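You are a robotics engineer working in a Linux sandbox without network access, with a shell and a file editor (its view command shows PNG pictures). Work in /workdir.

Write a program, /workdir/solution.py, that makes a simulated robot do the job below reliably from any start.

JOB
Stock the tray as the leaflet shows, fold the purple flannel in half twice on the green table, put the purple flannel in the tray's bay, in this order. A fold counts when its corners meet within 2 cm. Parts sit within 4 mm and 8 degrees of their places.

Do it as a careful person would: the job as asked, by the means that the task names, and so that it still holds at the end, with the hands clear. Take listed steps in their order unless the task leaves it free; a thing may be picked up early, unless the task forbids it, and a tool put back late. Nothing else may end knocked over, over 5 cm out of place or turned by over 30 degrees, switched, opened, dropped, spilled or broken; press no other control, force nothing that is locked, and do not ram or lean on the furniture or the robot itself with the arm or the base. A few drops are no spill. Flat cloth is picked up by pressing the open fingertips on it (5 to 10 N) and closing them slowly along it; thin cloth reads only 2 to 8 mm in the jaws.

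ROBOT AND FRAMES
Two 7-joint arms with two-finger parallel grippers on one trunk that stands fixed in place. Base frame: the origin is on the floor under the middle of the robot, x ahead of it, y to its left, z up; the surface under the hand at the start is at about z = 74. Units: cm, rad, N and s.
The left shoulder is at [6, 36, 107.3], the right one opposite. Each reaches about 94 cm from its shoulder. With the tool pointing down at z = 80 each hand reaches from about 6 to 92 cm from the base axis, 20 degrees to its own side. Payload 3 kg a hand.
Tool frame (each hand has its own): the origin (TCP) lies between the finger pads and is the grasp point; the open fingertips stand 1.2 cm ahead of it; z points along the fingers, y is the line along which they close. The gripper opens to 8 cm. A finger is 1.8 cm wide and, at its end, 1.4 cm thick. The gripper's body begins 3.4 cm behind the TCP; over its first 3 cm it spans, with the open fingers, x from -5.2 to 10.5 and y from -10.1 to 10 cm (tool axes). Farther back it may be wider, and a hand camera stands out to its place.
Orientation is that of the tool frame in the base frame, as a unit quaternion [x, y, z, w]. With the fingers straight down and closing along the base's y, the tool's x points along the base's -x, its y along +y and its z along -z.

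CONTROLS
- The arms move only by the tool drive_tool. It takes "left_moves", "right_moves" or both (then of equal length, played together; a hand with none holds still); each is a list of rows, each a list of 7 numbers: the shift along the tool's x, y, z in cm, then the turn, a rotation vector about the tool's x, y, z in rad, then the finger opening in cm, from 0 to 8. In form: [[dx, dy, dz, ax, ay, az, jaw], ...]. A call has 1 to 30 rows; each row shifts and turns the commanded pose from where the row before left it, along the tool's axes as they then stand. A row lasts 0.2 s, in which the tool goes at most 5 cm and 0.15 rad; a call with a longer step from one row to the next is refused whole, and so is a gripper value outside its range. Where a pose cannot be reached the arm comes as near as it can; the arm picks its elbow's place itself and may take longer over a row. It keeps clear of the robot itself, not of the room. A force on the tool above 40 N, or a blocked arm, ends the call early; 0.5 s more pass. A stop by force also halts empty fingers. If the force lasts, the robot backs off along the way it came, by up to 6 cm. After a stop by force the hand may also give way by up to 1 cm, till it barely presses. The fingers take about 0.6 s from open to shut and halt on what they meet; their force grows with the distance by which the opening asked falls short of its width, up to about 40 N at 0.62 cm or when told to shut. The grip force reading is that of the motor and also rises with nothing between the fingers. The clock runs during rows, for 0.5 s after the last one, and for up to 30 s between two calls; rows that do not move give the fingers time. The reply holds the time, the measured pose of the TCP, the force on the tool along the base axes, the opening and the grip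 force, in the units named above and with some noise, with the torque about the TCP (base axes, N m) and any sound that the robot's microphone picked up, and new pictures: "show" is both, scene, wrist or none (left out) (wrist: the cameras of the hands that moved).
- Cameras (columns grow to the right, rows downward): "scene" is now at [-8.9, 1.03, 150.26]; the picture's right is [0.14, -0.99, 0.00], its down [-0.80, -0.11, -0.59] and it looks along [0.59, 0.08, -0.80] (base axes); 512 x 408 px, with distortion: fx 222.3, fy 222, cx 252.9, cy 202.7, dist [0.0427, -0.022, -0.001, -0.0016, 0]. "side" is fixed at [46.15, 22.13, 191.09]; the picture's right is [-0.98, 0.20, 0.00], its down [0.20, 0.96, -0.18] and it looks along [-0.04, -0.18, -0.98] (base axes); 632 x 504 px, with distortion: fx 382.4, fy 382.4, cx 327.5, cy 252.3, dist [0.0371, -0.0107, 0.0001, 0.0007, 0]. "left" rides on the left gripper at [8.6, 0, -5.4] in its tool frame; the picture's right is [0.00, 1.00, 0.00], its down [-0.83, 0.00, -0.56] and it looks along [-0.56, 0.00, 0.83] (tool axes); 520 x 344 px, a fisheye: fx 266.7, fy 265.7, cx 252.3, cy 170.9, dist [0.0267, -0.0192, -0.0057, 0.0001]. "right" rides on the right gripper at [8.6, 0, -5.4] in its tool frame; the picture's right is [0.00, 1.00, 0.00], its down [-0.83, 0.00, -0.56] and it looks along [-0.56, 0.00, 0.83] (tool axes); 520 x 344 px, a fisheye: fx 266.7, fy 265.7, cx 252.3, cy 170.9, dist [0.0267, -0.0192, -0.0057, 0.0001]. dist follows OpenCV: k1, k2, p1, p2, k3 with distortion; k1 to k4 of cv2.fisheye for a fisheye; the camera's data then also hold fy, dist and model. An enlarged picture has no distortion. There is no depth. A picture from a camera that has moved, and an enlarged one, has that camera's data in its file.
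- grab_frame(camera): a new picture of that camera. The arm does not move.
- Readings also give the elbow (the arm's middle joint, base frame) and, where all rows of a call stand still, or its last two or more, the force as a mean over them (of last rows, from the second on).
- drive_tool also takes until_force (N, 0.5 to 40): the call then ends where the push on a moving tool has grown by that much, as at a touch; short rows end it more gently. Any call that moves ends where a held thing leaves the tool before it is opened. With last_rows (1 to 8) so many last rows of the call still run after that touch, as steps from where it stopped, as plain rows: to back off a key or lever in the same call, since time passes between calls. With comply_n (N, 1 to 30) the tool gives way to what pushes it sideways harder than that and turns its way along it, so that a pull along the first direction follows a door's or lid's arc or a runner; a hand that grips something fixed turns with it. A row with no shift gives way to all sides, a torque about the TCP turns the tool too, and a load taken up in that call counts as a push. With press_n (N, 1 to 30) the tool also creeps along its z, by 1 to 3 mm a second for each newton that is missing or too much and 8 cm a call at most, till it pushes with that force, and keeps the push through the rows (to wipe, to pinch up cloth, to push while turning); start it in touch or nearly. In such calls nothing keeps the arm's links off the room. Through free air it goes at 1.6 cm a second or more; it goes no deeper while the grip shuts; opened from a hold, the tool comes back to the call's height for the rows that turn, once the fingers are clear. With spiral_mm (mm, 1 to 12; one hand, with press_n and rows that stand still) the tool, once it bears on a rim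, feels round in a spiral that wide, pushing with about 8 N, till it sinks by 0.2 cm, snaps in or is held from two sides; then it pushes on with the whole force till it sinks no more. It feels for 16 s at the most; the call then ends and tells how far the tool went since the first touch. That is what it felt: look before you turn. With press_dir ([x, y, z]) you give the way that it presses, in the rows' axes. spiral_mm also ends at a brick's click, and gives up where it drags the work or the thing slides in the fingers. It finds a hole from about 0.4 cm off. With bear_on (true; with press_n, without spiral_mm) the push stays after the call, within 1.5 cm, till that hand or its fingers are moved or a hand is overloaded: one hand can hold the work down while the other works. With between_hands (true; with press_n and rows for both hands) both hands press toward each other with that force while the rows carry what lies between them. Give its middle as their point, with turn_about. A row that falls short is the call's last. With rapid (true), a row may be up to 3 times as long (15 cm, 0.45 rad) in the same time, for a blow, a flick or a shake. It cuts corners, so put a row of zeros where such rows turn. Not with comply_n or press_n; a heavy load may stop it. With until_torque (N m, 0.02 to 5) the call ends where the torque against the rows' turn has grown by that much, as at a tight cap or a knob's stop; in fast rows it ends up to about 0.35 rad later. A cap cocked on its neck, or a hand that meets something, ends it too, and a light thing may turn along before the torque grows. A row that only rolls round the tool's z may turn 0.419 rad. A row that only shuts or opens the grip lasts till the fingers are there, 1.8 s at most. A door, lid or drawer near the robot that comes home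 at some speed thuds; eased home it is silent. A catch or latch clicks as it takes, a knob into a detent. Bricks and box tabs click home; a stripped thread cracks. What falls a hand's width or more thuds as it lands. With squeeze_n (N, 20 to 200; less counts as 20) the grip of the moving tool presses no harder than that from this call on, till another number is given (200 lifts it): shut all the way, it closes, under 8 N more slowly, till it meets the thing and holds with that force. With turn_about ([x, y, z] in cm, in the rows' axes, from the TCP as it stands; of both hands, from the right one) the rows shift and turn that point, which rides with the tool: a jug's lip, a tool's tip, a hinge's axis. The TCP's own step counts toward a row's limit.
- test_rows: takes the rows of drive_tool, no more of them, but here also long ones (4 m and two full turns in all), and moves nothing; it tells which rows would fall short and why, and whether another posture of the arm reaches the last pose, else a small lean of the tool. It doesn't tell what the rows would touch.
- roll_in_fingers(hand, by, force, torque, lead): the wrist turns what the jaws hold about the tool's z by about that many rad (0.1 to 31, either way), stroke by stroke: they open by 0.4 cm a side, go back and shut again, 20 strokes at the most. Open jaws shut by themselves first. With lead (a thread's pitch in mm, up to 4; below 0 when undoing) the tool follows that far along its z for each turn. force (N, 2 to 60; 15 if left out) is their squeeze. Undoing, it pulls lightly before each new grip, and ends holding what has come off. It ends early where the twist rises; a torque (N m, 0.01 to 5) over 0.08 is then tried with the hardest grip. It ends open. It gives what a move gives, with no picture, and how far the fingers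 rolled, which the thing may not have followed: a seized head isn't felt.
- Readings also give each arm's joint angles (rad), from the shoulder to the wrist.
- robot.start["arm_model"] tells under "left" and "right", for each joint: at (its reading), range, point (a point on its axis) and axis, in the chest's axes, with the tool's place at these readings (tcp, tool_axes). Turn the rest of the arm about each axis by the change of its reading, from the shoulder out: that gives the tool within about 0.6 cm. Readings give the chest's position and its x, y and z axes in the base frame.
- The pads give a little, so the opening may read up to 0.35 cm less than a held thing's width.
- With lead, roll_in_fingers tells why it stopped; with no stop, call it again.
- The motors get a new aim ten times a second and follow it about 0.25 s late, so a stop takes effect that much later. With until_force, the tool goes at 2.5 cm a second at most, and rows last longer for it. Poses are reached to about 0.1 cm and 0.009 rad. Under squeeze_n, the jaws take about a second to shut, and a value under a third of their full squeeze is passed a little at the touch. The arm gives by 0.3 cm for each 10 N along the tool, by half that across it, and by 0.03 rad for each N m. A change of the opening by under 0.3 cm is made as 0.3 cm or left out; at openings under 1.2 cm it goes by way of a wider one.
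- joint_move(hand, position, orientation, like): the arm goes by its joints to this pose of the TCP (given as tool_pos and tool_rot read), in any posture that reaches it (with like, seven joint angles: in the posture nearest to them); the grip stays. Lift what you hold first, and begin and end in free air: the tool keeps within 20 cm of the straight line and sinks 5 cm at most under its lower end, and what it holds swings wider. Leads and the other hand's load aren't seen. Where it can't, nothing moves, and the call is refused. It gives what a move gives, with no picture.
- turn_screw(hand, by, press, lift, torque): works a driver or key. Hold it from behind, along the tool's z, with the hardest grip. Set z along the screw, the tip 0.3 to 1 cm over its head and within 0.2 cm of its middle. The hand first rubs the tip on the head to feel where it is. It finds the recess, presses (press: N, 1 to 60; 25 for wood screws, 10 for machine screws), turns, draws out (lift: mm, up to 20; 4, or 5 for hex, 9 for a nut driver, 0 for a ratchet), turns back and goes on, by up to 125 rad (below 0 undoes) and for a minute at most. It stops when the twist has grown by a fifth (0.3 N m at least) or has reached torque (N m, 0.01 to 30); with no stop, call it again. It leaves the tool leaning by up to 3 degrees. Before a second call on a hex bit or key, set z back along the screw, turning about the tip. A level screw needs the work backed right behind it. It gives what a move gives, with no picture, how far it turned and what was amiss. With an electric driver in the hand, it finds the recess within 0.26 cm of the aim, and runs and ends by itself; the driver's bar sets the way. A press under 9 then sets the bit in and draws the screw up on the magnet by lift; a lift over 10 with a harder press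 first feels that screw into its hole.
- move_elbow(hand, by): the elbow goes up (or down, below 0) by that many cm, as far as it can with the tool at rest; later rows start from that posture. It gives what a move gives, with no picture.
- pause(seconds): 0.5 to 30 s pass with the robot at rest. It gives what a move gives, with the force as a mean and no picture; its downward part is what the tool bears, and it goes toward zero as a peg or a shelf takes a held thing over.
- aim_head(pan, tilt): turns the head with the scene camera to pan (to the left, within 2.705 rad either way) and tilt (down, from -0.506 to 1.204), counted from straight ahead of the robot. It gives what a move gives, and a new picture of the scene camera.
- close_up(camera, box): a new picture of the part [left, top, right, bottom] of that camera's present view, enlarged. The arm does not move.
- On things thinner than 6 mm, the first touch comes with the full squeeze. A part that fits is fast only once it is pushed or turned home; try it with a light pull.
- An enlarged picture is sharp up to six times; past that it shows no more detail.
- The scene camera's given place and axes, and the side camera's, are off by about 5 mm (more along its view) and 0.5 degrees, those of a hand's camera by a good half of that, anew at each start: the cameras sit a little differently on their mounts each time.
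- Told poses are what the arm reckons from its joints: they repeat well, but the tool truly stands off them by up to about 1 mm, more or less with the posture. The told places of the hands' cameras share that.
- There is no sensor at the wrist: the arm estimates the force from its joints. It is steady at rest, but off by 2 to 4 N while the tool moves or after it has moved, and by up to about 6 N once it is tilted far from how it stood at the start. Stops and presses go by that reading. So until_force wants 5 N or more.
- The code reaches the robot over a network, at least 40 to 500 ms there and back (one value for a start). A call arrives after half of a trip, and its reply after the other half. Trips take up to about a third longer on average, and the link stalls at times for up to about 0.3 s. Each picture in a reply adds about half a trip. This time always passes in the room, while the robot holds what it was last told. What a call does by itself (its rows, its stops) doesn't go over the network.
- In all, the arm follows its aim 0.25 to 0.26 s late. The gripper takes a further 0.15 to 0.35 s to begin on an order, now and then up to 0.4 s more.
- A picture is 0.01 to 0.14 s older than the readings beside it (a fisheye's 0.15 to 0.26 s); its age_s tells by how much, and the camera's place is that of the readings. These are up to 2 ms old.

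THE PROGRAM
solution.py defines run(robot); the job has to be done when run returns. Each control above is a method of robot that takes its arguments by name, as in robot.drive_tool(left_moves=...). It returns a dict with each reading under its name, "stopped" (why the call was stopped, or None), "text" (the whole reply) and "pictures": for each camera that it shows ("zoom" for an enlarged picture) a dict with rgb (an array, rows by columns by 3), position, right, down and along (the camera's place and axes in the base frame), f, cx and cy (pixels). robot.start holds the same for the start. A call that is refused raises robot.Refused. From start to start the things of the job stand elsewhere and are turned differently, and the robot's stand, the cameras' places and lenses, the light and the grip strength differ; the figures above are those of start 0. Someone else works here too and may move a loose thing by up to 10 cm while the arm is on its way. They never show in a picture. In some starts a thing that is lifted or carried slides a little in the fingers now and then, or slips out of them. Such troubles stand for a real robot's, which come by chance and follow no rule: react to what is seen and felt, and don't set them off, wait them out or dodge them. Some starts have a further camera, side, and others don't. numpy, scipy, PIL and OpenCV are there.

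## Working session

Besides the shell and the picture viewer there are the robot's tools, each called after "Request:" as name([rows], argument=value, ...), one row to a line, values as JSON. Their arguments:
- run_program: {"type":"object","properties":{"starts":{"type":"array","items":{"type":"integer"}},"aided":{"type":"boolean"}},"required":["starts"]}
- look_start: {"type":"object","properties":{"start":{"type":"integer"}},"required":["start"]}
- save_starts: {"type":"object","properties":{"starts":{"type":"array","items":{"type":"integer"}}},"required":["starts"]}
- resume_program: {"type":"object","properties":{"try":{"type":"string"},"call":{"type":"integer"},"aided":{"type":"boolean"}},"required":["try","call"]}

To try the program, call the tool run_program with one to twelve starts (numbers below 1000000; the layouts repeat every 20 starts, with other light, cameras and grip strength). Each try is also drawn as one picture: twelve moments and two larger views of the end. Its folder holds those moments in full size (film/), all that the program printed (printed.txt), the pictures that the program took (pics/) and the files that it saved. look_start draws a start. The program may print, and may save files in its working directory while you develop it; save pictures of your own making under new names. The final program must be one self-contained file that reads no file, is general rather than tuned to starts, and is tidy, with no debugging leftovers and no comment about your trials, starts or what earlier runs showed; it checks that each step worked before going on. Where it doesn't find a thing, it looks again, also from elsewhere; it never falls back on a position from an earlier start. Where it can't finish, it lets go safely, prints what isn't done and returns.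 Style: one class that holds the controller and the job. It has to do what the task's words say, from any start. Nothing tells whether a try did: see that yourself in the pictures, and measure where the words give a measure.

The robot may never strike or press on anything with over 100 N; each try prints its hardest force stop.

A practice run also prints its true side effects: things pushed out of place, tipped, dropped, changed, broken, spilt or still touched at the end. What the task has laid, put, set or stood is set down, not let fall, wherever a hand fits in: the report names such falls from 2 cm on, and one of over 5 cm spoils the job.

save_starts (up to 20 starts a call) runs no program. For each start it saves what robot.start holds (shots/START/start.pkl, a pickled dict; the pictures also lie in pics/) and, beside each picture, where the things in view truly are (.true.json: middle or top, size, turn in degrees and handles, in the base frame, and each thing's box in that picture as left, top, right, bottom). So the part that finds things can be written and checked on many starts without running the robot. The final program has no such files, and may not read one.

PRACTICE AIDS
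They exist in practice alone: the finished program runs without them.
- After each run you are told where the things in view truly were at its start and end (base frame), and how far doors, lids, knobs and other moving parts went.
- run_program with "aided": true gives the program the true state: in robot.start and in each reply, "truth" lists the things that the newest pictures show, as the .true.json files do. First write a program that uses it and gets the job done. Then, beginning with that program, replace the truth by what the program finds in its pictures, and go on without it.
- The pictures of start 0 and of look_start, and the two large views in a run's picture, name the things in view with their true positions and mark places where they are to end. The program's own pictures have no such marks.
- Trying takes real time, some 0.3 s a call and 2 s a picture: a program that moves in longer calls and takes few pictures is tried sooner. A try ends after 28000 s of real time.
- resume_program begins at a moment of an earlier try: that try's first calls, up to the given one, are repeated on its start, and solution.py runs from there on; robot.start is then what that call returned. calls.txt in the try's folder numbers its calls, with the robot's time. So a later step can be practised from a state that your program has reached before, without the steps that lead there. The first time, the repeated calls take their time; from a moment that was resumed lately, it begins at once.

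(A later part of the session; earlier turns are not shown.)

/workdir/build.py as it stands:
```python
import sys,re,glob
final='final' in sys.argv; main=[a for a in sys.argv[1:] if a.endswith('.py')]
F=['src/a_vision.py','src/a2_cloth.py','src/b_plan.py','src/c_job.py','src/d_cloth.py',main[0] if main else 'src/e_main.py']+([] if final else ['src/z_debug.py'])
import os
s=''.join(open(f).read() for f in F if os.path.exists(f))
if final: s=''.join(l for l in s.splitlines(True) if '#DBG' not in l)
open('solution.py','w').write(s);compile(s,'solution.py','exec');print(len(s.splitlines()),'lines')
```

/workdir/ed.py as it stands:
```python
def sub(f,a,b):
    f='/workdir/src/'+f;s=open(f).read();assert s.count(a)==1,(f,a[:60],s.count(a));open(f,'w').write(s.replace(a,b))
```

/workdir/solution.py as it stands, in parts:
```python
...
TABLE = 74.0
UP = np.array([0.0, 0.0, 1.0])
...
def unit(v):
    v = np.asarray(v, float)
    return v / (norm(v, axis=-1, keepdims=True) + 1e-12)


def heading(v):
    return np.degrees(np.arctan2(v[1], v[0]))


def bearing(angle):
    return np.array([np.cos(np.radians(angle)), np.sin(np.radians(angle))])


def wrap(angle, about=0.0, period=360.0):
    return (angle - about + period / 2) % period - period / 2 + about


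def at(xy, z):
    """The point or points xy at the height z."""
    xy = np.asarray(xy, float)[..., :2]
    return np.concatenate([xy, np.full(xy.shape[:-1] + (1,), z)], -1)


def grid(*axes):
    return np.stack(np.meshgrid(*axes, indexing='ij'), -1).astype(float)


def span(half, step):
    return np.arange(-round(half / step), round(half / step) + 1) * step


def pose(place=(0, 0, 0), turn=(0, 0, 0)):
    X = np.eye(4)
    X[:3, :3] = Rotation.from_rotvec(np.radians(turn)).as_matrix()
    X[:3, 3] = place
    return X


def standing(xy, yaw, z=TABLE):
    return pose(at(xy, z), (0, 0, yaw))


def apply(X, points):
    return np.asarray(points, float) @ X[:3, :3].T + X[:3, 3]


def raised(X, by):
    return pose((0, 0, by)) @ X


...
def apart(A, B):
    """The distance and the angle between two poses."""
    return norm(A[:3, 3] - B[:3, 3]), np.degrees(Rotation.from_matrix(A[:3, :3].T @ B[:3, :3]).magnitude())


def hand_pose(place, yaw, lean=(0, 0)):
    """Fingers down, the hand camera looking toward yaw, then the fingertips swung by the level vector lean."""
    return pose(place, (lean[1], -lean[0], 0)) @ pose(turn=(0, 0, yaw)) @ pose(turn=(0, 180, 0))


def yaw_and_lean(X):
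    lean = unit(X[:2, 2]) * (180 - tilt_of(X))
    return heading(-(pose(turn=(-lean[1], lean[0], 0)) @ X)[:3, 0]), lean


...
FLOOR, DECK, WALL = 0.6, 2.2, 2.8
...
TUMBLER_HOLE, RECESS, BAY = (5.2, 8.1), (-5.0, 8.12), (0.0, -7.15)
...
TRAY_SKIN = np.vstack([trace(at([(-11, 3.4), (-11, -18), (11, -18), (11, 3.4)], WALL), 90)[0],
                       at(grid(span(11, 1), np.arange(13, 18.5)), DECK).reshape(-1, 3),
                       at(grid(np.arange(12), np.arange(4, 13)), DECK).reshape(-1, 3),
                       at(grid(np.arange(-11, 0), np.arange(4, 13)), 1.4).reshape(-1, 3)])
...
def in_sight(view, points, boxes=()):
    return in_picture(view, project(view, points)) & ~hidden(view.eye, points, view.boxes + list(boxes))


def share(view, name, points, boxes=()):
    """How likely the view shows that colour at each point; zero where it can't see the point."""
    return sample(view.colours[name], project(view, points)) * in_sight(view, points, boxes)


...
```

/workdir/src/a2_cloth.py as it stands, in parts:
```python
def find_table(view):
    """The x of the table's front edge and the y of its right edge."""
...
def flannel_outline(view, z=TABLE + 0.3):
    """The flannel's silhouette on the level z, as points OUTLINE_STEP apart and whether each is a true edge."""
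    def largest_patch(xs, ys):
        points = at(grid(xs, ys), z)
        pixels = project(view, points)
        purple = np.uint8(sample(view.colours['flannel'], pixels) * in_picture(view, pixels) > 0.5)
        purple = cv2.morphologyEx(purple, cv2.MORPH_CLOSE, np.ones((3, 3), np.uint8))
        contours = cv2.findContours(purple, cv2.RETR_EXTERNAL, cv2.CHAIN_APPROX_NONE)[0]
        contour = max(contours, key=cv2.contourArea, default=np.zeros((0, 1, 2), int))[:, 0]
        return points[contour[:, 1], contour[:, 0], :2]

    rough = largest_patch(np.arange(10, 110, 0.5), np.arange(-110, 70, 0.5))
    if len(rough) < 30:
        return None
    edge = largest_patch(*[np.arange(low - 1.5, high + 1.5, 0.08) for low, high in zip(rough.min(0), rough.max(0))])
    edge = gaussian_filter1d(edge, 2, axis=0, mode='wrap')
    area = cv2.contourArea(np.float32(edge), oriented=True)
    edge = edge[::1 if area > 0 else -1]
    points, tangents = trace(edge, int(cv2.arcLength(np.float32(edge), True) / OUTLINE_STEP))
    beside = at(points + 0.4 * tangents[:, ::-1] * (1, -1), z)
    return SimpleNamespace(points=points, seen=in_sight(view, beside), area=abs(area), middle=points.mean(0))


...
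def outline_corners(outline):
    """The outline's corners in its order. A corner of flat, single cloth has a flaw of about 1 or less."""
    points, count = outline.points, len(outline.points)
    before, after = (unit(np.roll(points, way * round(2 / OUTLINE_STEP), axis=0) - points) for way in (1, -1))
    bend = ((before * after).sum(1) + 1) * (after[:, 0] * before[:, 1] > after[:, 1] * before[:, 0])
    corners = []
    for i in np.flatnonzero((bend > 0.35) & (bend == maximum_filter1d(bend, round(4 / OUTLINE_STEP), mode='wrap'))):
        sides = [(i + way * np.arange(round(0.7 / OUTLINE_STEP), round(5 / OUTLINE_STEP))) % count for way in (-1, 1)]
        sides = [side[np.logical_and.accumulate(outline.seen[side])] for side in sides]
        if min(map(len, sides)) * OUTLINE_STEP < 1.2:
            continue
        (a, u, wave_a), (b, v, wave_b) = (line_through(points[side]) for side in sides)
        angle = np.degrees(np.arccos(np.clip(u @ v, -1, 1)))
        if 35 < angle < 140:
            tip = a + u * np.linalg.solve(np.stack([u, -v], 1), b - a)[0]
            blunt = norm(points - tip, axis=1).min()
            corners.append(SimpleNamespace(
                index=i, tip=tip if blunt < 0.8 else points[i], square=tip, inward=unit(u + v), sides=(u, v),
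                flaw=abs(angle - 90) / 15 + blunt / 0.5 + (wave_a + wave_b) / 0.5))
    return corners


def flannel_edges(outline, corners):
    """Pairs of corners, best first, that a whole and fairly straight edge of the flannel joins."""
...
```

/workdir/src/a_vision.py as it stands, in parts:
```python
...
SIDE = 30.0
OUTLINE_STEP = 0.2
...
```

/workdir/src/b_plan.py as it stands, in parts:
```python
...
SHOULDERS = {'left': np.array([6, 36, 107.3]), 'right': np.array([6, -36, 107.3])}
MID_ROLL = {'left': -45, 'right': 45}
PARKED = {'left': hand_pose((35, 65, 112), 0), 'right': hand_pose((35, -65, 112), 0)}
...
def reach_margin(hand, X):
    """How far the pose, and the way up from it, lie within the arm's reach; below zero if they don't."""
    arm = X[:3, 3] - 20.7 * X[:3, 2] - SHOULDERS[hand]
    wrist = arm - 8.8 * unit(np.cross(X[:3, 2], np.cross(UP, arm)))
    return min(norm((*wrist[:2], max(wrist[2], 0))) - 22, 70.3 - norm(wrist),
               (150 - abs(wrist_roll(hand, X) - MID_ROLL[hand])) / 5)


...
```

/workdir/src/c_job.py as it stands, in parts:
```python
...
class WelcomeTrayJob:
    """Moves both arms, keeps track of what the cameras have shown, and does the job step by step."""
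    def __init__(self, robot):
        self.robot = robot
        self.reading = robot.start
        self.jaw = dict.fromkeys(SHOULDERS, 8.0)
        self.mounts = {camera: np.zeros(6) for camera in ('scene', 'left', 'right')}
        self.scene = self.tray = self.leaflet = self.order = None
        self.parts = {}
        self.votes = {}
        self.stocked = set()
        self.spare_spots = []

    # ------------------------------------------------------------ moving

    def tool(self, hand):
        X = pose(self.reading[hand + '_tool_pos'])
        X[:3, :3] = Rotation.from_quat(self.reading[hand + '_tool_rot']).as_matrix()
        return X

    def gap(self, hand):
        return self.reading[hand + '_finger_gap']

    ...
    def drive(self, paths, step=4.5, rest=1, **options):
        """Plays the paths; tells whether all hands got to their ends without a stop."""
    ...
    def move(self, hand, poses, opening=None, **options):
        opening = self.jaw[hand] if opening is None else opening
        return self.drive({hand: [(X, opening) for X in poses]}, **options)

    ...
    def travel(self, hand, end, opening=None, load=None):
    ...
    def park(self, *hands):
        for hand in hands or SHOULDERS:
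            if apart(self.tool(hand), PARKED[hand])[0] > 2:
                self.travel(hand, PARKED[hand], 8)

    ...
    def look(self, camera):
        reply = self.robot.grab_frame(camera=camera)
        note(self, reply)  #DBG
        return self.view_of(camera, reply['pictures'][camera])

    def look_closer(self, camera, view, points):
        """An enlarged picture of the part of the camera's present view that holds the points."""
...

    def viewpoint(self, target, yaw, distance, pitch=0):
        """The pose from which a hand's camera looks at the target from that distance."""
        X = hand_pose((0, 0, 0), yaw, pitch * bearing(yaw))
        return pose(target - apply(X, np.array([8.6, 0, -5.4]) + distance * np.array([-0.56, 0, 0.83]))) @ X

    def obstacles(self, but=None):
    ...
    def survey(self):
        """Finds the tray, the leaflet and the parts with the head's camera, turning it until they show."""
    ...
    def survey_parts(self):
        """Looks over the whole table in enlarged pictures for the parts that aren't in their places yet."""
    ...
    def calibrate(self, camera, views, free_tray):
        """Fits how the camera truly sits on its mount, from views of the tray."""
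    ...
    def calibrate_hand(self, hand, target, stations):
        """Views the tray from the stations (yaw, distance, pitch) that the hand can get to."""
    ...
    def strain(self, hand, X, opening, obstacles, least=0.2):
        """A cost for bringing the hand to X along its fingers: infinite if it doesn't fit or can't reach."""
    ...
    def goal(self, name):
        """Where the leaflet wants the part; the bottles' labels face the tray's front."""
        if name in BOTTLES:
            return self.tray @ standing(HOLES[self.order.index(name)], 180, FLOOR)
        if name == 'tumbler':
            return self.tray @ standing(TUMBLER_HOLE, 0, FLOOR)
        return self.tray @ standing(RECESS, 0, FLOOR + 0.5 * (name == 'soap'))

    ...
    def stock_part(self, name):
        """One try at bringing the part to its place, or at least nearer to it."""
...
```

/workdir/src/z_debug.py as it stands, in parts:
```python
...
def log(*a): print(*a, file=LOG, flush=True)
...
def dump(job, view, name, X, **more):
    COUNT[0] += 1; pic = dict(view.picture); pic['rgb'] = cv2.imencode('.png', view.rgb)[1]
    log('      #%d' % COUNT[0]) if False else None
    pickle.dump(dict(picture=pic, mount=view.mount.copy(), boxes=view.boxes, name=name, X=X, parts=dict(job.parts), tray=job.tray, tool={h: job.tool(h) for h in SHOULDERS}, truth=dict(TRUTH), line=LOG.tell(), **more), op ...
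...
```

```bash
cd /workdir; cat > p8.py <<'EOF'
from ed import sub
sub('a2_cloth.py',"    return SimpleNamespace(points=points, seen=in_sight(view, beside), area=abs(area), middle=points.mean(0))","""    return SimpleNamespace(points=points, tangents=tangents, seen=in_sight(view, beside), area=abs(area),
                           middle=(points.min(0) + points.max(0)) / 2)""")
sub('a2_cloth.py',"inward=unit(u + v), sides=(u, v),","inward=unit(u + v),")
sub('a2_cloth.py',"points[i], square=tip, ","points[i], ")
open('src/a2_cloth.py','a').write('''

def fit_corner(outline, tip, sides, lengths=(9, 9)):
    """Fits a square corner that is expected at tip, its sides along the given directions; None if they don't show."""
    for reach in (2.2, 0.9):
        shift = np.zeros(2)
        for along, across, length in zip(sides, sides[::-1], lengths):
            far, off = (outline.points - tip) @ along, (outline.points - tip) @ across
            side = outline.seen & (far > 0.6) & (far < length) & (abs(off) < reach)
            side &= (outline.tangents[:, ::-1] * (-1, 1)) @ across > 0.9
            if side.sum() * OUTLINE_STEP < 1.2:
                return None
            shift += np.median(off[side]) * across
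        tip = tip + shift
    return tip


def flannel_box(outline, yaw):
    """The rectangle round the outline whose depth runs nearest to yaw, and how well the outline fills it."""
    along = bearing(wrap(cv2.minAreaRect(np.float32(outline.points))[2], yaw, 90))
    axes = np.array([along, along[::-1] * (-1, 1)])
    low, high = np.percentile(outline.points @ axes.T, (3, 97), axis=0)
    return SimpleNamespace(middle=(low + high) / 2 @ axes, axes=axes, size=high - low,
                           fill=outline.area / np.prod(high - low))


def flannel_moved(before, after, near):
    """Whether two views disagree on where the flannel lies about that place."""
    points = at(grid(span(8, 0.4), span(8, 0.4)) + near, TABLE + 0.4)
    seen = in_sight(before, points) & in_sight(after, points)
    changed = (share(before, 'flannel', points) > 0.5) != (share(after, 'flannel', points) > 0.5)
    log('    changed %.2f' % ((changed & seen).sum() / seen.sum()))  #DBG
    return (changed & seen).sum() > 0.13 * seen.sum()
''')
sub('c_job.py','''    def viewpoint(self, target, yaw, distance, pitch=0):
        """The pose from which a hand's camera looks at the target from that distance."""
        X = hand_pose((0, 0, 0), yaw, pitch * bearing(yaw))
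        return pose(target - apply(X, np.array([8.6, 0, -5.4]) + distance * np.array([-0.56, 0, 0.83]))) @ X
''','''    def viewpoint(self, target, yaw, distance, pitch=0, above=0):
        """The pose from which a hand's camera has the target at that distance and angle above its axis."""
        X = hand_pose((0, 0, 0), yaw, pitch * bearing(yaw))
        across, ahead = distance * bearing(124 - above)
        return pose(target - apply(X, (8.6 + across, 0, ahead - 5.4))) @ X
''')
sub('c_job.py',"""        self.spare_spots = []

""","""        self.spare_spots = []
        self.front = self.right = self.flannel = self.dragged = None
        self.folds = 0
        self.fold_yaw = 0

""")
open('src/b_plan.py','a').write('''
# By the number of layers: how far in from the rim the inner finger lands, the opening, the roll and the TCP's height.
PINCHES = {1: (4.0, 4.5, 0, TABLE + 1.35), 2: (4.0, 4.7, 7, TABLE + 1.55), 4: (5.5, 6.3, 12, TABLE + 2.02)}
SPAN = 25.0


def pinch_pose(tip, inward, yaw, layers):
    """The pose in which the open fingers straddle the flannel's rim; they close along inward, looking about yaw."""
    bite, opening, roll, z = PINCHES[layers]
    return hand_pose(at(tip + (bite - opening / 2) * inward, z), wrap(heading(inward) + 90, yaw, 180), roll * inward)


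def within_reach(hand, place, yaw, lean=(0, 0)):
    """The hand's pose there, leaning from or toward the shoulder as far as its reach needs."""
    outward = unit(np.array(place[:2]) - SHOULDERS[hand][:2])
    poses = [hand_pose(place, yaw, lean + extra * outward) for extra in sorted(range(-24, 29, 4), key=abs)]
    return max(poses, key=lambda X: min(reach_margin(hand, X), 1.5))
''')
EOF
python3 p8.py; cat > src/d_cloth.py <<'EOF'

    # ------------------------------------------------------------ handling the flannel

    def see_flannel(self, hand):
        """The flannel's whole outline, seen from above by the hand; the head looks for it when it is lost."""
        for _ in range(5):
            if self.flannel is None:
                self.survey()
                outline = flannel_outline(self.scene)
                self.flannel = self.tray[:2, 3] + (0, -55) if outline is None else outline.middle
            yaw = heading(self.flannel - SHOULDERS[hand][:2])
            poses = [self.viewpoint(at(self.flannel, TABLE), yaw, 44 if self.folds else 53, pitch, 11)
                     for pitch in (-22, -12, 0, 12)]
            self.travel(hand, max(poses, key=lambda X: min(reach_margin(hand, X), 1.5)), 8)
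            view = self.look(hand)
            outline = flannel_outline(view)
            cloth(self, view, 'see')  #DBG
            self.flannel = None if outline is None else outline.middle
            if outline is not None and outline.seen.mean() > 0.97:
                return outline
        raise LookupError('the flannel was not found')

    def holds_flannel(self, *hands):
        return all(self.gap(hand) > 0.12 for hand in hands)

    def hover_over(self, hand, tip, inward, yaw, layers):
        """Brings the open hand over the place of a pinch; returns its view and the outline in it."""
        self.travel(hand, raised(pinch_pose(tip, inward, yaw, layers), 9), PINCHES[layers][1])
        view = self.look(hand)
        cloth(self, view, 'hover', centre=tip)  #DBG
        return view, flannel_outline(view, TABLE + 0.3 * layers ** 0.5)

    def aim_at_corner(self, hand, corner, yaw):
        """A pinch of the corner as the hand sees it from close by, or None if it isn't there."""
        view, outline = self.hover_over(hand, corner.tip, corner.inward, yaw, 1)
        for near in sorted(outline_corners(outline) if outline else [], key=lambda near: near.flaw):
            if norm(near.tip - corner.tip) < 3 and near.inward @ corner.inward > 0.8:
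                return SimpleNamespace(tip=near.tip, inward=near.inward, yaw=yaw, view=view)
        return None

    def pinch(self, aims, layers):
        """Presses the fingers on the flannel's rim and shuts them slowly, the inner one staying where it is."""
        opening = PINCHES[layers][1]
        poses = {hand: pinch_pose(aim.tip, aim.inward, aim.yaw, layers) for hand, aim in aims.items()}
        if not self.drive({hand: [(raised(X, 2), opening)] for hand, X in poses.items()}, step=3, rest=2):
            return False
        if any(flannel_moved(aim.view, self.look(hand), aim.tip) for hand, aim in aims.items()):
            return False
        self.drive({hand: [(X, opening)] for hand, X in poses.items()}, step=0.7)
        log('    press', *[self.reading[hand + '_ft_force'] for hand in aims])  #DBG
        self.drive({hand: [(pose(at(aims[hand].inward * (opening / 2 - 0.2) * part, 0)) @ X, opening * (1 - part))
                           for part in np.linspace(0, 1, 9)[1:]] for hand, X in poses.items()}, rest=3)
        log('    pinch', layers, *[self.gap(hand) for hand in aims])  #DBG
        if self.holds_flannel(*aims):
            return True
        self.release({hand: aim.inward for hand, aim in aims.items()}, opening)
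        return False

    def release(self, inwards, opening, still=1.0, rise=0.0):
        """Opens slowly with the inner finger about still, so that the rim unrolls outward, and lifts the hands."""
        paths = {}
        for hand, inward in inwards.items():
            steps = [(pose(at(-inward * still * opening / 2, rise) * part) @ self.tool(hand), opening * part)
                     for part in (0.2, 0.4, 0.6, 0.8, 1, 1, 1)]
            paths[hand] = steps + [(raised(steps[-1][0], 9), opening)]
        self.drive(paths, step=3)

    def drag_target(self, corner):
        """A free place far out from the corner, to which the right hand can draw it."""
        places = grid(self.front + np.arange(19, 32, 3), np.arange(self.right + 7, self.tray_side() - 5)).reshape(-1, 2)
        ways = places - corner.tip
        worth = np.minimum(norm(ways, axis=1), 48) * (1.2 - unit(ways) @ corner.inward)
        worth -= 100 * (norm(places - SHOULDERS['right'][:2], axis=1) > 76) + 0.8 * (places[:, 0] - self.front - 19)
        return worth.max(), places[worth.argmax()]

    def tray_side(self):
        """The y of the tray's right side."""
        return apply(self.tray, TRAY_SKIN)[:, 1].min()

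    def drag(self, corner):
        """Draws a corner along the table, which pulls the creases out behind it."""
        target = self.drag_target(corner)[1]
        bend = np.maximum(corner.tip - 9 * corner.inward, (self.front + 9, self.right + 6))
        turn = wrap(heading(bend - target) - heading(corner.inward))
        swing = turn - heading(target - SHOULDERS['right'][:2]) + heading(corner.tip - SHOULDERS['right'][:2])
        yaw = heading(corner.tip - SHOULDERS['right'][:2]) + MID_ROLL['right'] - np.clip(swing, -100, 100) / 2
        aim = self.aim_at_corner('right', corner, yaw)
        self.dragged = corner.tip
        if aim is None or not self.pinch({'right': aim}, 1):
            return
        start, turn = self.tool('right'), turn - swing + np.clip(swing, -100, 100)
        poses = [within_reach('right', at((1 - t) ** 2 * start[:2, 3] + 2 * t * (1 - t) * bend + t ** 2 * target,
                                          TABLE + (3 if t < 1 else 2.4)),
                              yaw_and_lean(start)[0] + turn * min(1.5 * t, 1)) for t in np.linspace(0, 1, 13)]
        log('  drag', corner.tip, 'flaw %.1f' % corner.flaw, 'to', target, 'turn %.0f' % turn)  #DBG
        self.move('right', poses, step=2.5)
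        inward = self.tool('right')[:2, 1] * np.sign(start[:2, 1] @ aim.inward)
        self.dragged = self.tool('right')[:2, 3] - 3.5 * inward
        self.flannel = self.dragged + 19 * inward
        self.release({'right': inward}, 4.5)

    def spread_step(self, outline):
        """Takes the flannel by two neighbouring corners and folds it if both hands can; else drags a corner."""
        corners, obstacles = outline_corners(outline), self.obstacles()
        for edge in flannel_edges(outline, corners):
            ends = dict(zip(('right', 'left'), sorted(edge, key=lambda corner: corner.tip @ (-0.2, 1))))
            across = heading(ends['right'].tip - ends['left'].tip)
            yaws = {'left': across, 'right': across + 180}
            if all(self.strain(hand, pinch_pose(end.tip, end.inward, yaws[hand], 1), 4.5, obstacles, 0.6) < np.inf
                   for hand, end in ends.items()):
                aims = {hand: self.aim_at_corner(hand, end, yaws[hand]) for hand, end in ends.items()}
                if all(aims.values()) and self.pinch(aims, 1):
                    self.first_fold()
                return self.park('left')

        def promise(corner):
            again = self.dragged is not None and norm(corner.tip - self.dragged) < 4
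            return self.drag_target(corner)[0] / 25 - corner.flaw - 3 * again

        for corner in sorted(corners, key=promise, reverse=True):
            if reach_margin('right', pinch_pose(corner.tip, corner.inward, 45, 1)) > 0:
                return self.drag(corner)

    def carry_edge(self, stages, **options):
        """Moves both hands through stages (middle, yaw of the fold, span, turn of the jaws toward the diagonals)."""
        paths = {hand: [(within_reach(hand, middle + at(side * width / 2 * bearing(yaw + 90), 0),
                                      yaw - side * (90 + turn)), 0.0) for middle, yaw, width, turn in stages]
                 for hand, side in (('left', 1), ('right', -1))}
        return self.drive(paths, **options) and self.holds_flannel('left', 'right')

    def first_fold(self):
        """Lifts the flannel by the two held corners, lays it flat away from the robot and folds it back."""
        near, y = max(self.front + 5, 37), self.tray_side() - 4 - SIDE / 2
        left, right = self.tool('left')[:3, 3], self.tool('right')[:3, 3]
        middle, yaw, width = (left + right) / 2, heading(left - right) - 90, norm(left - right)
        turn = wrap(yaw - 90 - yaw_and_lean(self.tool('left'))[0])
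        top = at(np.maximum((middle[:2] + self.flannel) / 2, (near + 3, -np.inf)), TABLE + 32)
        hang = np.array([near - 1.5, y, TABLE + 32])
        rising = [(middle + 6 * UP, yaw, width, turn)]
        rising += [(middle + 6 * UP + (top - middle - 6 * UP) * t, yaw * (1 - t / 2), SPAN, turn * (1 - t))
                   for t in (0.25, 0.5, 0.75, 1)]
        rising += [(top + (hang - top) * t, yaw * (1 - t) / 2, SPAN, 0) for t in (0.5, 1)]
        obstacles = self.obstacles()
        laying = [(np.array([near + x, y, TABLE + z]), 0, SPAN, 0)
                  for x, z in ((-1.5, 28.5), (2.5, 25), (13.5, 15), (19, 10), (22, 7.3), (24.5, 5), (27.5, 3.5))
                  if x < 15 or self.strain('left', within_reach('left', (near + x, y + SPAN / 2, TABLE + z), -90),
                                           0, obstacles, 1) < np.inf]
        arc = [(np.array([near + 15.25 + 12.25 * np.cos(t), y, TABLE + 3.3 + 10 * np.sin(t)]), 0, SPAN,
                45 * np.clip(3 * t / np.pi - 0.9, 0, 1)) for t in np.linspace(0, np.pi, 13)[1:9]]
        arc = [stage for stage in arc if stage[0][0] < laying[-1][0][0]]
        self.flannel = np.array([near + 12, y])
        tips, held = None, self.carry_edge(rising, step=2.5, rest=8)
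        for attempt in range(3):
            held = (held and (attempt == 0 or self.carry_edge([(hang, 0, SPAN, 0)], step=2.5, rest=8))
                    and self.carry_edge(laying + arc, step=1.8, rest=2))
            tips = held and self.lying_corners({'left': (near, y + SIDE / 2), 'right': (near, y - SIDE / 2)})
            if tips or not held:
                break
        if not tips:
            return self.abandon('left', 'right')
        for back, height in ((2, 2.2), (0, 0)):
            across = unit(tips['left'] - tips['right'])
            along = across[::-1] * (1, -1)
            end = at((tips['left'] + tips['right']) / 2 + (3 + back) * along + 0.6 * across, TABLE + 2.8 + height)
            if not self.carry_edge([(end, heading(along), SPAN + 0.6, 45)], step=1.5, rest=2):
                return self.abandon('left', 'right')
            for hand, side in (('left', 1), ('right', -1)) if back else ():
                view = self.look(hand)
                tip = fit_corner(flannel_outline(view), tips[hand], (along, -side * across), (5, 5))
                log('    servo', hand, None if tip is None else tip - tips[hand]); cloth(self, view, 'servo', centre=tips[hand], marks=[] if tip is None else [tip])  #DBG
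                tips[hand] = tips[hand] if tip is None else tip
        log('    end', end, tips)  #DBG
        self.release({'left': unit(along - across), 'right': unit(along + across)}, 4.5)
        self.folds, self.fold_yaw, self.flannel = 1, heading(along), end[:2] + 4.5 * along

    def lying_corners(self, expected):
        """The two corners that lie on the table, if each hand sees its own flat and they are a side apart."""
        tips = {}
        for hand, place in expected.items():
            view = self.look(hand)
            cloth(self, view, 'lying', centre=np.array(place))  #DBG
            outline = flannel_outline(view)
            corners = [corner for corner in (outline_corners(outline) if outline else [])
                       if corner.flaw < 2.8 and norm(corner.tip - place) < 7 and corner.inward[0] > 0.3]
            if not corners:
                return None
            tips[hand] = min(corners, key=lambda corner: corner.flaw).tip
        return tips if abs(norm(tips['left'] - tips['right']) - SIDE) < 1.6 else None

    def abandon(self, *hands):
        """Lays what the hands still hold on the table, drawing it out as it sinks, and lets go."""
        log('  ABANDON', [self.gap(hand) for hand in hands])  #DBG
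        holding = [hand for hand in hands if self.holds_flannel(hand)]
        for hand in set(hands) - set(holding):
            self.park(hand)
        if holding:
            middle = np.mean([self.tool(hand)[:3, 3] for hand in holding], axis=0)
            end = np.array([self.front + 22, self.tray_side() - (22 if len(holding) > 1 else 8), TABLE + 3])
            if holding == ['right']:
                end[1] = self.right + 20
            self.drive({hand: [(within_reach(hand, self.tool(hand)[:3, 3] + end - middle,
                                             yaw_and_lean(self.tool(hand))[0]), 0.0)] for hand in holding}, step=2)
            self.release({hand: np.zeros(2) for hand in holding}, 4.5)
        self.folds, self.flannel = 0, None

    def second_fold(self, box):
        """Takes the right end of the folded flannel by its middle and lays it on the left end."""
        along, across = box.axes
        first, last = (box.middle - box.size[0] / 2 * along + side * box.size[1] / 2 * across for side in (-1, 1))
        yaw = heading(along)
        view, outline = self.hover_over('right', first + SIDE / 4 * along, across, yaw, 2)
        first = outline and fit_corner(outline, first, (along, across), (12, 6))
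        if first is None:
            return
        aim = SimpleNamespace(tip=first + SIDE / 4 * along, inward=across, yaw=yaw, view=view)
        if not self.pinch({'right': aim}, 2):
            return
        start = self.tool('right')[:2, 3]
        end = last + SIDE / 4 * along - 3.3 * across
        poses = [hand_pose(at(start + (end - start) * (1 - np.cos(np.pi * t)) / 2,
                              TABLE + 2.3 + 1.5 * t + 7 * np.sin(np.pi * t)), yaw, (7 - 32 * t) * across)
                 for t in np.linspace(0, 1, 13)[1:]]
        if self.move('right', poses[:-1], step=2, rest=2):
            view = self.look('right')
            found = fit_corner(flannel_outline(view, TABLE + 0.4), last, (along, -across), (8, 5))
            log('    servo', None if found is None else found - last); cloth(self, view, 'servo2', centre=last, marks=[] if found is None else [found])  #DBG
            shift = np.zeros(2) if found is None else found - last
            if self.move('right', [pose(at(shift, 0)) @ poses[-1]], step=1.5, rest=2):
                self.folds, self.flannel = 2, box.middle + SIDE / 4 * across
                log('    end', self.tool('right')[:3, 3], 'first', first, 'last', last + shift)  #DBG
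        self.release({'right': -across}, 6, rise=1.0)

    def put_in_bay(self, box):
        """Takes the packet by the side where its four layers are loose and lays it in the middle of the bay."""
        along, across = box.axes
        yaw, corner = heading(-across), box.middle - box.size[0] / 2 * along + box.size[1] / 2 * across
        self.park('right')
        view, outline = self.hover_over('left', corner - box.size[1] / 2 * across, along, yaw, 4)
        corner = outline and fit_corner(outline, corner, (along, -across), (12, 12))
        if corner is None:
            return
        aim = SimpleNamespace(tip=corner - box.size[1] / 2 * across, inward=along, yaw=yaw, view=view)
        if not self.pinch({'left': aim}, 4):
            return
        start, bay = self.tool('left'), self.tray @ standing(BAY, 0, 0)
        lifted = [pose((0, 0, 3)) @ start, within_reach('left', at(start[:2, 3] + 8 * along, TABLE + 18), yaw)]
        laying = [within_reach('left', apply(bay, (x, 0, z)), heading(-bay[:2, 1]))
                  for x, z in ((7, 18), (7, 13.5), (3, 10), (-2.5, 4.5), (-2.8, 3.5))]
        if self.move('left', lifted + laying[:1], step=2, rest=4) and self.move('left', laying[1:], step=1.5, rest=2):
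            self.fold_yaw = heading(bay[:2, 0])
        self.flannel = self.tool('left')[:2, 3] + 3 * bay[:2, 0]
        self.release({'left': bay[:2, 0]}, 6, still=0.5)

    def in_bay(self, outline):
        inside = apply(inv(self.tray), at(outline.points, 0))[:, :2] - BAY
        return (abs(inside) < 10.6).all()

    def fold_and_store(self):
        """Looks at the flannel and takes the next step that its state calls for, until it lies folded in the bay."""
        self.front, self.right = find_table(self.scene)
        self.calibrate_hand('right', (-3, -9, DECK), ((55, 22, 0), (20, 24, 0), (90, 32, 0), (60, 36, -12)))
        hand = 'right'
        for _ in range(LIMIT):
            outline = self.see_flannel(hand)
            box = flannel_box(outline, self.fold_yaw)
            log('state', self.folds, 't', self.reading['t'], 'area %.0f' % outline.area, box.size, 'fill %.2f' % box.fill)  #DBG
            if self.folds and (abs(box.size - (SIDE / 2 + 0.7, SIDE / self.folds + 0.7)).max() > 2 or box.fill < 0.88):
                self.folds = 0
            if self.folds == 2 and self.in_bay(outline):
                return True
            if self.folds == 2:
                self.put_in_bay(box)
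            elif self.folds == 1:
                self.second_fold(box)
            else:
                self.park('left')
                self.spread_step(outline)
            hand = 'left' if apart(self.tool('right'), PARKED['right'])[0] < 2 and self.folds == 2 else 'right'
        return False
EOF
cat >> src/z_debug.py <<'EOF'
LIMIT = 9
def cloth(job, view, tag, **more):
    t = TRUTH.get('purple flannel'); s = ''
    if t:
        C = np.array(t['own_corners']); s = 'open %s own %s' % (t.get('lies_open'), C.tolist())
        if tag == 'see' and job.folds:
            D = norm(C[:, None, :2] - C[None, :, :2], axis=-1)
            s += ' GAP %.2f' % (D.max() if job.folds == 2 else np.sort(D, axis=1)[:, 1].max())
    log('  ' + tag, s); dump(job, view, 'cloth', None, **more)
EOF
cat > m_cloth.py <<'EOF'

    def do(self):
        self.survey()
        self.calibrate_hand('left', (0, 11, DECK), ((-55, 22, 0), (0, 30, -15), (55, 22, 0)))
        self.park()
        self.scene = self.look('scene')
        self.calibrate('scene', [self.look_closer('scene', self.scene, apply(self.tray, TRAY_SKIN * 1.3))], False)
        self.survey_parts()
        for name in self.order + ['tumbler', 'dish', 'soap']:
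            if name in ('dish', 'soap') or name in self.parts and self.parts[name][1, 3] < self.tray[1, 3] - 13:
                for _ in range(2):
                    log(name, 't', self.reading['t'])
                    if self.stock_part(name):
                        self.stocked.add(name); break
                    if name in self.parts and apart(self.parts[name], self.goal(name))[0] < 2: break
        self.park()
        self.scene = self.look('scene')
        log('CLOTH', self.fold_and_store())


def run(robot):
    WelcomeTrayJob(robot).do()
EOF
python3 build.py m_cloth.py; python3 -m pyflakes solution.py 2>&1 | head
```

```text
1622 lines
python3.13: No module named pyflakes
```

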